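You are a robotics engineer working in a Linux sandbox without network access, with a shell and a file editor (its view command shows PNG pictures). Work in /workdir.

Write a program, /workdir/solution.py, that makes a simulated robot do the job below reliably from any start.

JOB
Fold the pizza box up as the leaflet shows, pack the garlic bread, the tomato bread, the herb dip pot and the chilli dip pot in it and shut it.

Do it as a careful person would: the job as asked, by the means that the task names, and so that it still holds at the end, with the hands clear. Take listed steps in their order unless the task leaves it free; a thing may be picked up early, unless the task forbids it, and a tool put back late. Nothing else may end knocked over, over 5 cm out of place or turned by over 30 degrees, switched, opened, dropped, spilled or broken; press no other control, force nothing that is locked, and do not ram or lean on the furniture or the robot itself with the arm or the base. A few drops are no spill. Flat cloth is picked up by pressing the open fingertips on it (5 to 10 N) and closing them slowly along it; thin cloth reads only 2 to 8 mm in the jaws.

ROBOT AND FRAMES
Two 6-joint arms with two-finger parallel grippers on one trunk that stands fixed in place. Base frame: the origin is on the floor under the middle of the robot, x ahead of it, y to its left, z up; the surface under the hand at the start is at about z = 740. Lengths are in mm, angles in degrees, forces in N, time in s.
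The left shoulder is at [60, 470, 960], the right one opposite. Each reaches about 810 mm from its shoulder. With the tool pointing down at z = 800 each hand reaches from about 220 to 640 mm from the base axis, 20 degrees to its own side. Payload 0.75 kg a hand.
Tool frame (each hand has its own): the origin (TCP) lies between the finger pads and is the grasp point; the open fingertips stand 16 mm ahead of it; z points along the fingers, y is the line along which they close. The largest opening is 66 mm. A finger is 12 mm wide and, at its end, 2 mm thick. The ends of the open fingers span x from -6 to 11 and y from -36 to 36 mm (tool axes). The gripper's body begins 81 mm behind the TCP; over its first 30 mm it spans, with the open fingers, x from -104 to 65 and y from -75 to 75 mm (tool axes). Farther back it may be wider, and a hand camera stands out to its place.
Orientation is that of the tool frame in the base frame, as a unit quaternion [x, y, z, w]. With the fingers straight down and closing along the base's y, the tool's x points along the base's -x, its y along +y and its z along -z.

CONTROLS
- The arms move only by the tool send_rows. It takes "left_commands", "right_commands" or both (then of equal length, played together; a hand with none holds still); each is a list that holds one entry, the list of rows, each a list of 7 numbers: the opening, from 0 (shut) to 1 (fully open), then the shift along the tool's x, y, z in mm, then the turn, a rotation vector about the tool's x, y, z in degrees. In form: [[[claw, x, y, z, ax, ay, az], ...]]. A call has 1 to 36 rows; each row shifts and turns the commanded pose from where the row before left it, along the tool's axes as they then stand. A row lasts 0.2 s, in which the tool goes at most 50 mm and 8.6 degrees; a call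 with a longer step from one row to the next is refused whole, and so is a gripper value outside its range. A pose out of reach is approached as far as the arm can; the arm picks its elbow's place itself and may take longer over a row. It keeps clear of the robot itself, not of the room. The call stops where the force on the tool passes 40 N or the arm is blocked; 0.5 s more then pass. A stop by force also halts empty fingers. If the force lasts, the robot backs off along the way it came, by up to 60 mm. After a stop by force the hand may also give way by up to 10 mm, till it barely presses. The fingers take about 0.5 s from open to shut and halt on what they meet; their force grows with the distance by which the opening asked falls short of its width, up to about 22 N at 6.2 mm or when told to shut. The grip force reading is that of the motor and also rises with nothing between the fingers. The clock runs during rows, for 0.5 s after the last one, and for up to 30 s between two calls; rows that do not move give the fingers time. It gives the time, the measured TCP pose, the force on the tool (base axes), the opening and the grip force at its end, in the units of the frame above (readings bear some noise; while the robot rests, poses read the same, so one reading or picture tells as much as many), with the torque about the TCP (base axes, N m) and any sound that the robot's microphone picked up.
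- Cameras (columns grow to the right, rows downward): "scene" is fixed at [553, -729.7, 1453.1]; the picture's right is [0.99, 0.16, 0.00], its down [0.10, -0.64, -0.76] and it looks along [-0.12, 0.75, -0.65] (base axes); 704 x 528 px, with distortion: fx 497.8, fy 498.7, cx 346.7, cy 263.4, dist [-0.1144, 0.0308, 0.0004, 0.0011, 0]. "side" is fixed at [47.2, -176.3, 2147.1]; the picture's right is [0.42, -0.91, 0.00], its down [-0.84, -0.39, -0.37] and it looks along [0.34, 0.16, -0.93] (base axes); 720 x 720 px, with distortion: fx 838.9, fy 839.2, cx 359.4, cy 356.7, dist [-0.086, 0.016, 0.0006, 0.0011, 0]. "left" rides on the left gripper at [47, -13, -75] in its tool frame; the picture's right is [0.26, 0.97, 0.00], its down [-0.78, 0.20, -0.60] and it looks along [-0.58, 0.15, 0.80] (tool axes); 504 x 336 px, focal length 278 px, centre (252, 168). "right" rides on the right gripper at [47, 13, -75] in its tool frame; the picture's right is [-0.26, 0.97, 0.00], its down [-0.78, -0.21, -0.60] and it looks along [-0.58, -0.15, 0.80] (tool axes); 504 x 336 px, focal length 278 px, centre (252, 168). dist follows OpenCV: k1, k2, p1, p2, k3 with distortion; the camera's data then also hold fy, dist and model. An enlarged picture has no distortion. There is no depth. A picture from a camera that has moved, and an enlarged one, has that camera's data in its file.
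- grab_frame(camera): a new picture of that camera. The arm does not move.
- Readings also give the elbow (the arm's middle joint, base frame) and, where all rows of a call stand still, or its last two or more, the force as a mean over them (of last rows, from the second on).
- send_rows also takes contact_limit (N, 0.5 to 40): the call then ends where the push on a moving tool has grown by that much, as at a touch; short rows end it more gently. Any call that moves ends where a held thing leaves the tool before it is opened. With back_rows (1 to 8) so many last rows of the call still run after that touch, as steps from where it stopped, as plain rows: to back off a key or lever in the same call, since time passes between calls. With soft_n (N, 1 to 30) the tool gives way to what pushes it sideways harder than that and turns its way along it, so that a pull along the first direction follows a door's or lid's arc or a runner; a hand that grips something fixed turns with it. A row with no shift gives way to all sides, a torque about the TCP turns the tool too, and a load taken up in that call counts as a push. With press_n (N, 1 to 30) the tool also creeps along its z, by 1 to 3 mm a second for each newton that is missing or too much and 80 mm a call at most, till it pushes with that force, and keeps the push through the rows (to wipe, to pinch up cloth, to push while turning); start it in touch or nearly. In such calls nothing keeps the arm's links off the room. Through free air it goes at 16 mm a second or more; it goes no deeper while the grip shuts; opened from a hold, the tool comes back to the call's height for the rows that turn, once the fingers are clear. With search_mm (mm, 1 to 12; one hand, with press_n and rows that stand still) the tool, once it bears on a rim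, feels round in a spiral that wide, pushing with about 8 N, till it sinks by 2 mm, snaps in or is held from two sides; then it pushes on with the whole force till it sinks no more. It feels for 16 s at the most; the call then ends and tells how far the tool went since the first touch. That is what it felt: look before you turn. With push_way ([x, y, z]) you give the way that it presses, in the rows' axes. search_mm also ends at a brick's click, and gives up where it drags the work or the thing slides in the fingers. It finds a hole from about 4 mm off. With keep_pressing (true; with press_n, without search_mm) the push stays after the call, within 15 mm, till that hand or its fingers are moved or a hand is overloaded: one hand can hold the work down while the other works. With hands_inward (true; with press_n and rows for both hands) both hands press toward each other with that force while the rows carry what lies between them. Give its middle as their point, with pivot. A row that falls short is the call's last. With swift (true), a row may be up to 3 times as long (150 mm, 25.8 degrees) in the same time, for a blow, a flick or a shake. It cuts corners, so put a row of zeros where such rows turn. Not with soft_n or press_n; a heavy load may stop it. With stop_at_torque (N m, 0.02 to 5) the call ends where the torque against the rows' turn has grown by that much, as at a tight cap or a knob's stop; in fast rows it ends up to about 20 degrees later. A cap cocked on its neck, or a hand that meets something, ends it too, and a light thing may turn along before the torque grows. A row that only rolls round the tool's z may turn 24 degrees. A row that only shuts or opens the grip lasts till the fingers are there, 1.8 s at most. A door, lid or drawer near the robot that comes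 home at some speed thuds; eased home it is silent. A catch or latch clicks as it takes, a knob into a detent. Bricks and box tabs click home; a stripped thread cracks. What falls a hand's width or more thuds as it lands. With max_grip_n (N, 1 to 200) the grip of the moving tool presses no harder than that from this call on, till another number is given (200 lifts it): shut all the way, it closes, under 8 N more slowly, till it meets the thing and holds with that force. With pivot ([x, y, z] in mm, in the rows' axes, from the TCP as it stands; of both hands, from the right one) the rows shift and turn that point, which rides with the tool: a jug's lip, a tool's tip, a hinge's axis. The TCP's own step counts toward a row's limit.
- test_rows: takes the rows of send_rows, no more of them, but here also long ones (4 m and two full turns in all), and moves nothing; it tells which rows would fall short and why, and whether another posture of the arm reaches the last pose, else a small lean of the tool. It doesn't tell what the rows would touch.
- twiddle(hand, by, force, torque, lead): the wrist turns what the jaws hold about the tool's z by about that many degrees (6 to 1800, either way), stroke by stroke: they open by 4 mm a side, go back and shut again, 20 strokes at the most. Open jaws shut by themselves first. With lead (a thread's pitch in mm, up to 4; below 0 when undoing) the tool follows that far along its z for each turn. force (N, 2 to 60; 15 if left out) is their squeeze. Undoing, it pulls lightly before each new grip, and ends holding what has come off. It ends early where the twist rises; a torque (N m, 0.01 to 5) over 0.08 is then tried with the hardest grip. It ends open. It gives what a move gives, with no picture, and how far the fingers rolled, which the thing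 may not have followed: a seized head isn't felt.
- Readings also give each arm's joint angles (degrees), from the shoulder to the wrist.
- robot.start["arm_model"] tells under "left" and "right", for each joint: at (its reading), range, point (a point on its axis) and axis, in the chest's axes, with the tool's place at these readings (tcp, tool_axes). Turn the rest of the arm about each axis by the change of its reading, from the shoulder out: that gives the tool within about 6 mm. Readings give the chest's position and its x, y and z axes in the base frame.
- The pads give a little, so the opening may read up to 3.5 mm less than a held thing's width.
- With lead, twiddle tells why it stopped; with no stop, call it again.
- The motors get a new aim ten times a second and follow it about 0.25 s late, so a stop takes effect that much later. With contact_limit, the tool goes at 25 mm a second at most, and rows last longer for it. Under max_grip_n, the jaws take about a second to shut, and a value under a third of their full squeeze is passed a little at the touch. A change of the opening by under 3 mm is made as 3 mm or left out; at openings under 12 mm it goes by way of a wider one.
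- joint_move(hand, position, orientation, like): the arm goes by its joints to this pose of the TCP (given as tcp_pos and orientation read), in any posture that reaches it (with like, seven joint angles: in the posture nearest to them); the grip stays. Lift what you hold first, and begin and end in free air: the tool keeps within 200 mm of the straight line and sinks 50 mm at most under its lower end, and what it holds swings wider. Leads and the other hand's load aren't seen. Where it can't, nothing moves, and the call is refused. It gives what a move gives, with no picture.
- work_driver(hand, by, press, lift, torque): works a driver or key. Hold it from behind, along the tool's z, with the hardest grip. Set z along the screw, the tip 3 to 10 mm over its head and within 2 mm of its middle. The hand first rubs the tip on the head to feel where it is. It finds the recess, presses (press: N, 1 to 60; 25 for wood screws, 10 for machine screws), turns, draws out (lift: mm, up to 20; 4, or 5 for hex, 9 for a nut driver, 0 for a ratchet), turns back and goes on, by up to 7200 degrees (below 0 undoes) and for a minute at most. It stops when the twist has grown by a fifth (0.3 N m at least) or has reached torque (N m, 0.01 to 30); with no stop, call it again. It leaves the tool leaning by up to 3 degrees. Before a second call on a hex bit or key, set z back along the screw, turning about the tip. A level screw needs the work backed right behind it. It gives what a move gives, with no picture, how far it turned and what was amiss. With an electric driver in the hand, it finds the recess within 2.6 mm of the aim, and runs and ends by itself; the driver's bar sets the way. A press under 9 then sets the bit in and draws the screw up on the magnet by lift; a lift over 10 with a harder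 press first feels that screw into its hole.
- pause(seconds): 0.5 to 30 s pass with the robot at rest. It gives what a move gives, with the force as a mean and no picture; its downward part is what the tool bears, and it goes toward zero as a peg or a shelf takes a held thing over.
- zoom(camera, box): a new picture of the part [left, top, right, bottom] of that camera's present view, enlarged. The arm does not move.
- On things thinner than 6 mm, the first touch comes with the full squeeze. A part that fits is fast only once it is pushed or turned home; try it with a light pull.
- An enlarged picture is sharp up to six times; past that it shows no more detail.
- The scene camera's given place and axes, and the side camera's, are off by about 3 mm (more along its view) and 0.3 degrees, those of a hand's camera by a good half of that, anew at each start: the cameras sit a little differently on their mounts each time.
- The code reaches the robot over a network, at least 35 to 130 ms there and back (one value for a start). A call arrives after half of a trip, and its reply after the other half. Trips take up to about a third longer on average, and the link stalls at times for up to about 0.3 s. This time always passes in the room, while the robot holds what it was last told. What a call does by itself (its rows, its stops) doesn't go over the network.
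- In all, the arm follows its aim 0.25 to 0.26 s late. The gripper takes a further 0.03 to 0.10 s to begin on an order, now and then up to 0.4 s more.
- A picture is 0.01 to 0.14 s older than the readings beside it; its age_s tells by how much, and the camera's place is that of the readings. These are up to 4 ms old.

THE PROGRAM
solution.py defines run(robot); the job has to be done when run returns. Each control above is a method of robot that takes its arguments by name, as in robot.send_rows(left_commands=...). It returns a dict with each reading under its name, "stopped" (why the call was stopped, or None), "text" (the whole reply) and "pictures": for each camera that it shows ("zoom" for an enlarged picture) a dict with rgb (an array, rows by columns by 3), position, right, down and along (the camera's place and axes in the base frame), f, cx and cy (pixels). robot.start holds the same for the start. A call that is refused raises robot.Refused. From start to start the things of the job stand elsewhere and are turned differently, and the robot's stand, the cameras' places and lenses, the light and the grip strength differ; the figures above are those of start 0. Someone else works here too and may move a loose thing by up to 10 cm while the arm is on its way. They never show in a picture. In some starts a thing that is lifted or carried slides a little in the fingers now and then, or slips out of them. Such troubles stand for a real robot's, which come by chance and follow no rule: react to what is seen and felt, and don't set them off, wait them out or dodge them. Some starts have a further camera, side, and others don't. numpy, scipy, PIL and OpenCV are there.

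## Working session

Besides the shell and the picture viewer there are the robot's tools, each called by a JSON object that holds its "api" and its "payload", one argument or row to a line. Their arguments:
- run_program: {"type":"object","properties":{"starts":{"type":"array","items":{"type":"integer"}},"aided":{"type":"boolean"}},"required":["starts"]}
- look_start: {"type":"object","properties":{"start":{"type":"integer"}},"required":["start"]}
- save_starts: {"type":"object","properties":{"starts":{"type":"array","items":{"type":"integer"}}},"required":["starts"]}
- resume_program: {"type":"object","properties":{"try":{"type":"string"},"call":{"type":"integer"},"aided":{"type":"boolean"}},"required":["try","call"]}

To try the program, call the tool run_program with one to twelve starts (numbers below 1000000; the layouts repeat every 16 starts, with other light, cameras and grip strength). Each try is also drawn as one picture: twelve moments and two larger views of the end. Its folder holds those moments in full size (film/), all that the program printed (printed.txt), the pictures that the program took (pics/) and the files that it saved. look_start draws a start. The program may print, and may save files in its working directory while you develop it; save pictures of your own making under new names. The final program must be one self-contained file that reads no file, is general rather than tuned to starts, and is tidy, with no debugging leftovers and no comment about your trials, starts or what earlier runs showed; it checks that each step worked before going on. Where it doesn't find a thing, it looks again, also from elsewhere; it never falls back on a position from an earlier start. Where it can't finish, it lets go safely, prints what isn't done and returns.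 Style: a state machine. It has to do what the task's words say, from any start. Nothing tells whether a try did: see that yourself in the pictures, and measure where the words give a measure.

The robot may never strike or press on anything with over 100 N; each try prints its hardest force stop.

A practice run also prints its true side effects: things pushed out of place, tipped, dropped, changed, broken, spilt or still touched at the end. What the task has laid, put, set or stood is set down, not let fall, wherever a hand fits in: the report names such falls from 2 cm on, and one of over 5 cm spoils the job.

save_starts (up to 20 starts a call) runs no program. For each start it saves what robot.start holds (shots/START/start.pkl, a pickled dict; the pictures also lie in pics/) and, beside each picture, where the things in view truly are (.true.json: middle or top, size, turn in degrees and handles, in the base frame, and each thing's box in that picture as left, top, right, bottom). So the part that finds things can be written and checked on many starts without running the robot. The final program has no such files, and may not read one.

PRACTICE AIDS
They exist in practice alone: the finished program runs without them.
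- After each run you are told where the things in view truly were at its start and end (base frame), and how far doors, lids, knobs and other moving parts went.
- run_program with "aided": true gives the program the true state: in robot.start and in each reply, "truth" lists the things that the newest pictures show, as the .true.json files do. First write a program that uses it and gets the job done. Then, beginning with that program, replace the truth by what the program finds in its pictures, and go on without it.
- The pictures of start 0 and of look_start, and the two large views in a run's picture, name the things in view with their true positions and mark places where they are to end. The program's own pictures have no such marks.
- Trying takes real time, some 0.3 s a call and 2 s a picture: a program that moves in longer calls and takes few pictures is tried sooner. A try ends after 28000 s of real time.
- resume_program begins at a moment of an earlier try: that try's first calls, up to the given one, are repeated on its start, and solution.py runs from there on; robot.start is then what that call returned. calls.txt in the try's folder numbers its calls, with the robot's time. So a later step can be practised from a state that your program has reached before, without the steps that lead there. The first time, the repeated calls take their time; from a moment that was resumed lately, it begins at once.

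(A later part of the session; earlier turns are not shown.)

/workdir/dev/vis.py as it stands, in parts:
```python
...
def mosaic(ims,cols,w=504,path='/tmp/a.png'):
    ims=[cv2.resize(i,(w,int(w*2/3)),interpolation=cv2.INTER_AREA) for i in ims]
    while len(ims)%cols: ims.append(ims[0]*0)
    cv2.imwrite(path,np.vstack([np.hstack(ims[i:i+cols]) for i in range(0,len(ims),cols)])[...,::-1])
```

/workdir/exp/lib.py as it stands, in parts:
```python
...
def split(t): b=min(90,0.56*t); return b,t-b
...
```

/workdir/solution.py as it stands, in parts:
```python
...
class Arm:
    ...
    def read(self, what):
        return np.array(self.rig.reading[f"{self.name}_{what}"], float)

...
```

View /tmp/a.png

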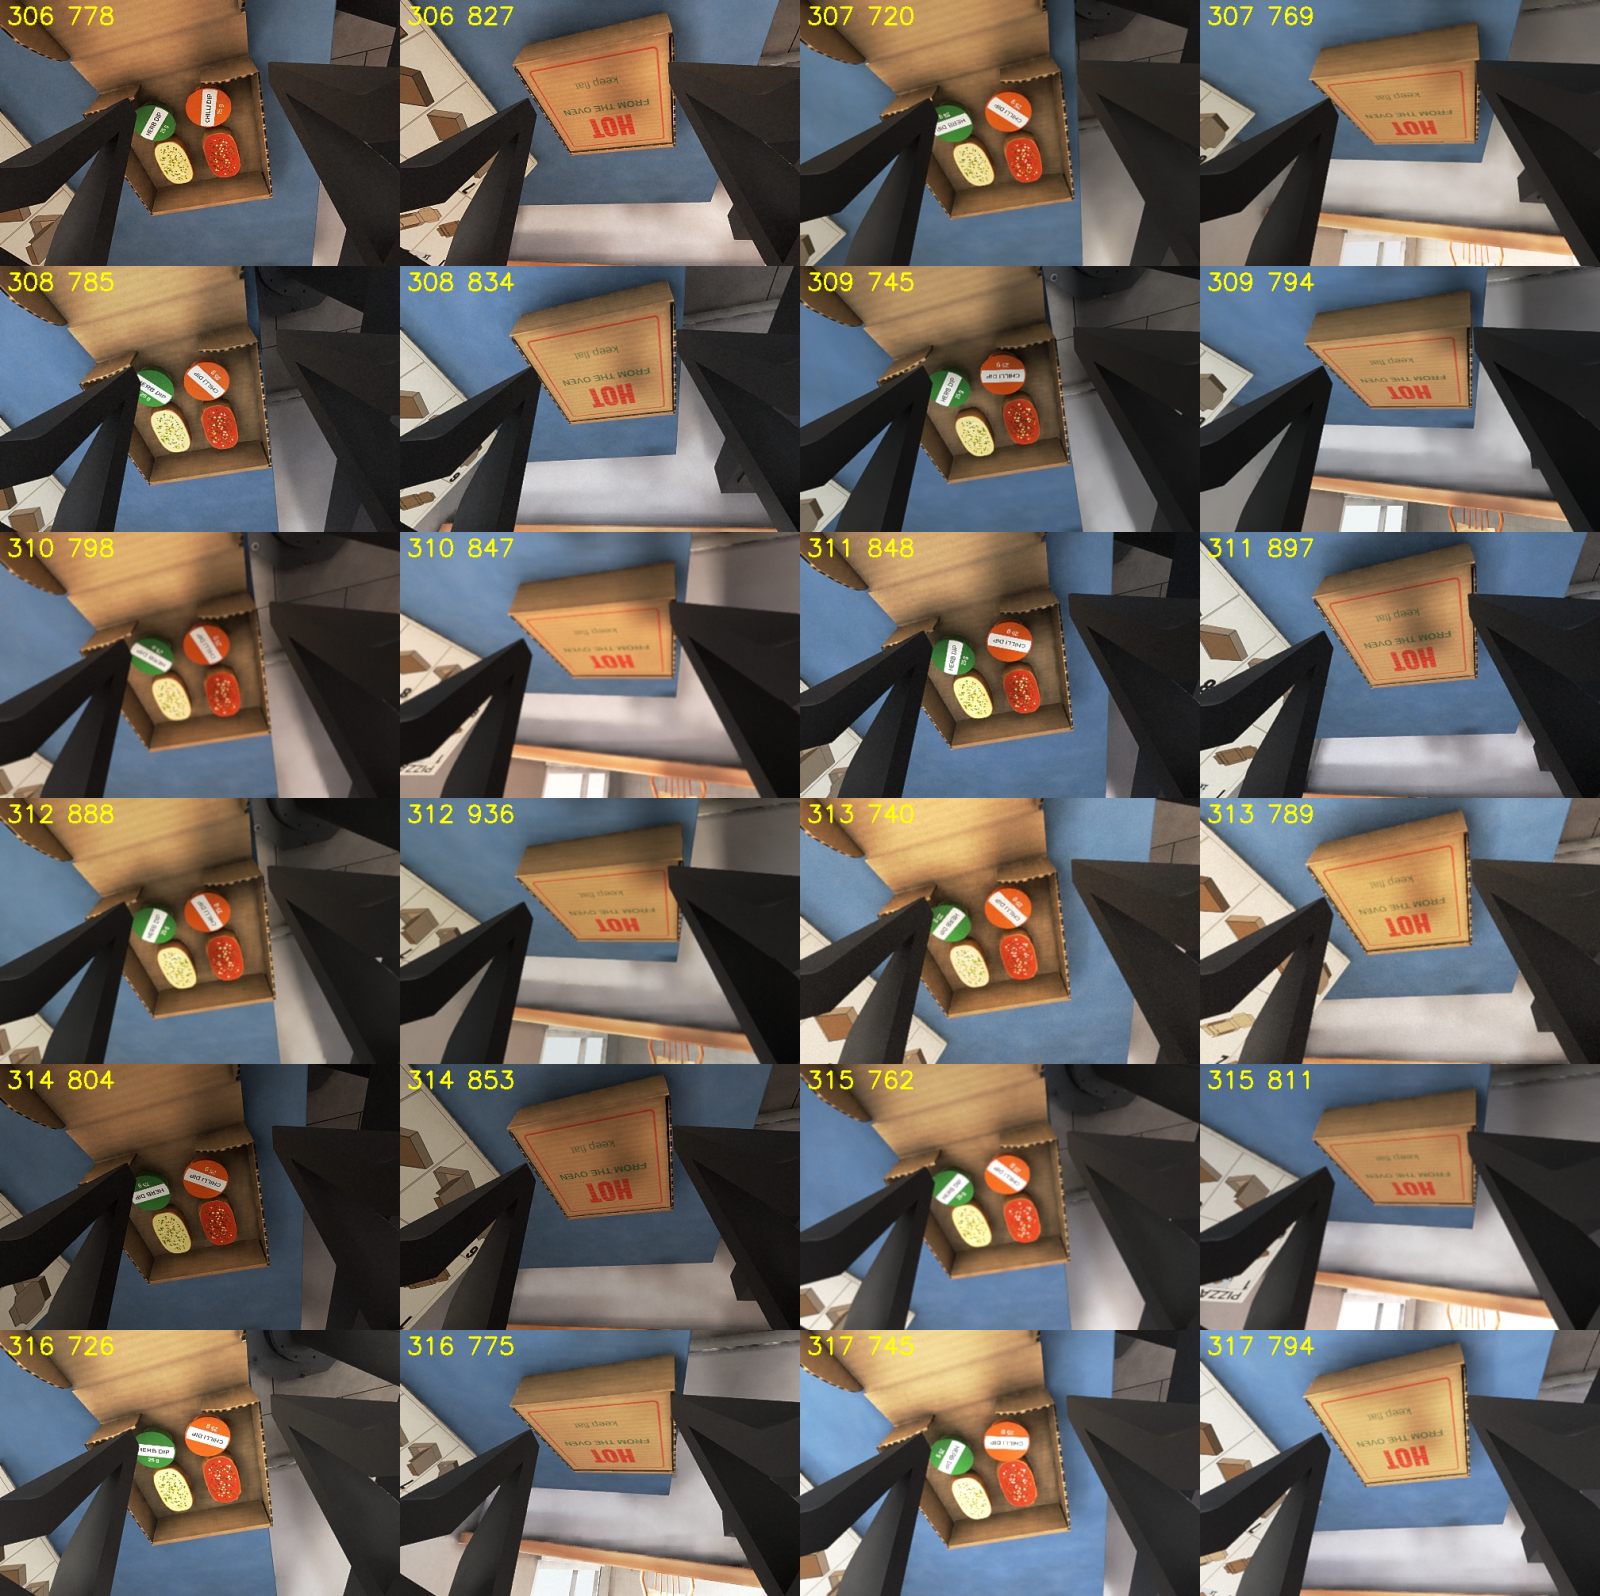

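{"api": "run_program", "payload": {
  "starts": [305,285],
  "aided": true
}}

```text
start 305: the program ran to its end; ended at 1589 s after 758 calls; force stops 2, the hardest at 40 N; side effects: none; picture: runs/161_start305/film.png
truly, at the start (base frame, mm): pizza box middle [366.0, 99.0, 741.0], turned 173.0 degrees; garlic bread middle [299.0, 477.0, 750.0], turned -86.0 degrees; pizza box inside top [366.0, 98.0, 743.0], turned 173.0 degrees; tomato bread middle [551.0, 505.0, 750.0], turned -66.0 degrees; herb dip pot middle [448.0, -315.0, 751.0], turned -81.0 degrees; chilli dip pot middle [648.0, -183.0, 751.0], turned -80.0 degrees; pizza box back wall middle [351.0, -20.0, 741.0], turned to -0.0 degrees (shut 90.0, open 0.0); pizza box inner wall middle [387.0, 273.0, 741.0], turned to 0.0 degrees (shut 90.0, open 0.0); pizza box lid middle [337.0, -135.0, 741.0], turned to 0.0 degrees (shut 90.0, open 0.0); pizza box wall top middle [384.0, 247.0, 741.0], turned to -0.0 degrees (shut 90.0, open 0.0); pizza box left front ear middle [495.0, 207.0, 741.0], turned to -0.0 degrees (shut 90.0, open 0.0); pizza box left back ear middle [466.0, -34.0, 741.0], turned to 0.0 degrees (shut 90.0, open 0.0); pizza box front wall middle [380.0, 219.0, 741.0], turned to -0.0 degrees (shut 90.0, open 0.0); pizza box right back ear middle [237.0, -6.0, 741.0], turned to 0.0 degrees (shut 90.0, open 0.0); pizza box left lid wing middle [442.0, -151.0, 741.0], turned to 0.0 degrees (shut 90.0, open 0.0); pizza box right lid wing middle [232.0, -125.0, 741.0], turned to 0.0 degrees (shut 90.0, open 0.0)
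truly, at the end (base frame, mm): pizza box middle [422.0, 137.0, 741.0], turned -179.0 degrees; garlic bread middle [455.0, 166.0, 753.0], turned 1.0 degrees; pizza box inside top [422.0, 135.0, 743.0], turned -179.0 degrees; tomato bread middle [384.0, 161.0, 753.0], turned 0.0 degrees; chilli dip pot middle [391.0, 82.0, 754.0], turned -19.0 degrees; pump barrel middle [355.0, -492.0, 794.0], turned -90.0 degrees; pump plunger middle [355.0, -438.0, 811.0], turned -90.0 degrees; pump barrel middle [355.0, -382.0, 794.0], turned -90.0 degrees; pump plunger middle [355.0, -548.0, 811.0], turned -90.0 degrees; pizza box wall top middle [421.0, 230.0, 790.0], turned to 90.0 degrees (shut 90.0, open 0.0); pizza box right front ear middle [359.0, 229.0, 766.0], turned to 89.6 degrees (shut 90.0, open 0.0); sauce jar middle [520.0, -545.0, 780.0], turned -93.0 degrees; pump lid middle [511.0, -416.0, 768.0], turned -86.0 degrees; pizza box front wall middle [421.0, 234.0, 766.0], turned to 89.4 degrees (shut 90.0, open 0.0); pizza box inner wall middle [421.0, 227.0, 766.0], turned to 89.2 degrees (shut 90.0, open 0.0); pizza box lid flap middle [421.0, 222.0, 768.0], turned to 86.6 degrees (shut 90.0, open 0.0)
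truly, parts that move: pizza box back wall turns from 90 (shut) to 0 (open) degrees: -0 at the start, -0.6 to 90.6 on the way, 87.4 at the end; pizza box inner wall turns from 90 (shut) to 0 (open) degrees: 0 at the start, -4.3 to 104.9 on the way, 89.2 at the end; pizza box lid turns from 90 (shut) to 0 (open) degrees: 0 at the start, -11.2 to 93.5 on the way, 93 at the end; pizza box wall top turns from 90 (shut) to 0 (open) degrees: -0 at the start, -0.1 to 96.6 on the way, 90 at the end; pizza box left front ear turns from 90 (shut) to 0 (open) degrees: -0 at the start, -24.3 to 152.3 on the way, 89.6 at the end; pizza box left back ear turns from 90 (shut) to 0 (open) degrees: 0 at the start, -24.2 to 154 on the way, 89.4 at the end; pizza box front wall turns from 90 (shut) to 0 (open) degrees: -0 at the start, -0.2 to 90.5 on the way, 89.4 at the end; pizza box right back ear turns from 90 (shut) to 0 (open) degrees: 0 at the start, -37.1 to 155.1 on the way, 89.6 at the end
While raising the front wall: stopped in row 1 (right hand): the force on the tool passed its limit at 40 N (the readings are from after the stop); the commanded pose is now the measured one
The box is folded, packed and shut.

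start 285: the program ran to its end; ended at 1823 s after 846 calls; force stops 0; side effects: none; picture: runs/161_start285/film.png
truly, at the start (base frame, mm): pizza box middle [445.0, 60.0, 741.0], turned 147.0 degrees; garlic bread middle [399.0, 368.0, 750.0], turned -75.0 degrees; pizza box inside top [444.0, 59.0, 743.0], turned 147.0 degrees; tomato bread middle [520.0, 385.0, 750.0], turned -117.0 degrees; herb dip pot middle [445.0, -292.0, 751.0], turned -77.0 degrees; chilli dip pot middle [638.0, -287.0, 751.0], turned -108.0 degrees; pizza box lid middle [316.0, -138.0, 741.0], turned to 0.0 degrees (shut 90.0, open 0.0); pizza box back wall middle [379.0, -41.0, 741.0], turned to -0.0 degrees (shut 90.0, open 0.0); pizza box right front ear middle [415.0, 226.0, 741.0], turned to -0.0 degrees (shut 90.0, open 0.0); pizza box right side middle [348.0, 123.0, 741.0], turned to 0.0 degrees (shut 90.0, open 0.0); pizza box right lid wing middle [226.0, -83.0, 741.0], turned to 0.0 degrees (shut 90.0, open 0.0); pizza box right back ear middle [283.0, 22.0, 741.0], turned to 0.0 degrees (shut 90.0, open 0.0); pizza box left lid wing middle [403.0, -198.0, 741.0], turned to 0.0 degrees (shut 90.0, open 0.0); pizza box left back ear middle [476.0, -104.0, 741.0], turned to 0.0 degrees (shut 90.0, open 0.0); pizza box front wall middle [511.0, 161.0, 741.0], turned to -0.0 degrees (shut 90.0, open 0.0); pizza box wall top middle [526.0, 184.0, 741.0], turned to -0.0 degrees (shut 90.0, open 0.0)
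truly, at the end (base frame, mm): pizza box middle [423.0, 128.0, 741.0], turned 179.0 degrees; garlic bread middle [457.0, 157.0, 753.0], turned 0.0 degrees; pizza box inside top [423.0, 126.0, 743.0], turned 179.0 degrees; tomato bread middle [387.0, 149.0, 753.0], turned -178.0 degrees; herb dip pot middle [454.0, 76.0, 754.0], turned -137.0 degrees; chilli dip pot middle [387.0, 74.0, 754.0], turned -16.0 degrees; pump barrel middle [355.0, -492.0, 794.0], turned -90.0 degrees; pump plunger middle [355.0, -438.0, 811.0], turned -90.0 degrees; pump barrel middle [355.0, -382.0, 794.0], turned -90.0 degrees; pump plunger middle [355.0, -548.0, 811.0], turned -90.0 degrees; sauce jar middle [520.0, -545.0, 780.0], turned -93.0 degrees; pizza box wall top middle [424.0, 221.0, 790.0], turned to 90.3 degrees (shut 90.0, open 0.0); pizza box right front ear middle [362.0, 222.0, 766.0], turned to 89.6 degrees (shut 90.0, open 0.0); pump lid middle [511.0, -416.0, 768.0], turned -86.0 degrees; pizza box front wall middle [424.0, 224.0, 766.0], turned to 89.4 degrees (shut 90.0, open 0.0); pizza box inner wall middle [424.0, 217.0, 766.0], turned to 88.9 degrees (shut 90.0, open 0.0)
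truly, parts that move: pizza box lid turns from 90 (shut) to 0 (open) degrees: 0 at the start, -14.5 to 93.3 on the way, 93.2 at the end; pizza box back wall turns from 90 (shut) to 0 (open) degrees: -0 at the start, -1.2 to 90.6 on the way, 87.4 at the end; pizza box right front ear turns from 90 (shut) to 0 (open) degrees: -0 at the start, -34.5 to 153.8 on the way, 89.6 at the end; pizza box right side turns from 90 (shut) to 0 (open) degrees: 0 at the start, 0 to 148.2 on the way, 89.4 at the end; pizza box right lid wing turns from 90 (shut) to 0 (open) degrees: 0 at the start, 0 to 168.7 on the way, 91.2 at the end; pizza box right back ear turns from 90 (shut) to 0 (open) degrees: 0 at the start, -34.4 to 154.1 on the way, 89.4 at the end; pizza box left lid wing turns from 90 (shut) to 0 (open) degrees: 0 at the start, 0 to 172 on the way, 93.5 at the end; pizza box left back ear turns from 90 (shut) to 0 (open) degrees: 0 at the start, -24.6 to 149.6 on the way, 89.4 at the end
While raising the side walls: the box does not look as expected
The box is folded, packed and shut.
```

```bash
cd /workdir && python3 - <<'E'
exec(open('/workdir/dev/vis.py').read())
import os
ims=[]
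for s in (305,285):
    fs=sorted(glob.glob(f'/workdir/runs/161_start{s}/pics/*_right.png'), key=lambda f:int(os.path.basename(f).split('_')[0]))
    ims+=[cv2.imread(f)[...,::-1] for f in fs[-2:]]
mosaic(ims,4,w=360)
E
cmp solution.py runs/160_start317/solution.py && echo "same file as tested"; grep -cE "DEBUG|open\(|pickle|truth" solution.py
```

```text
same file as tested
0
```

View /tmp/a.png

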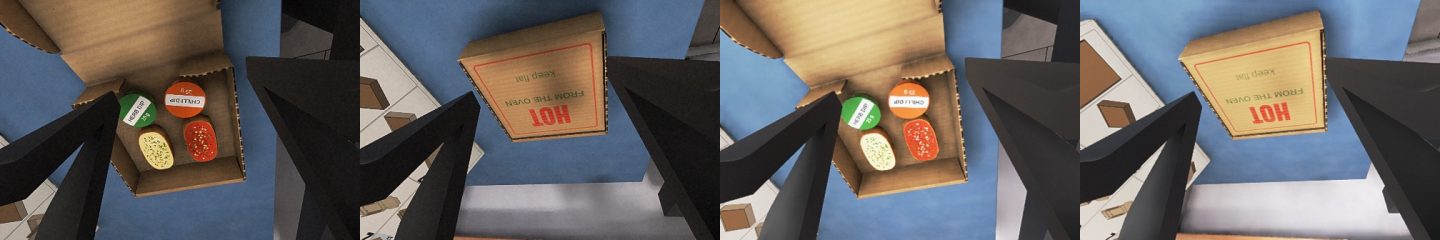

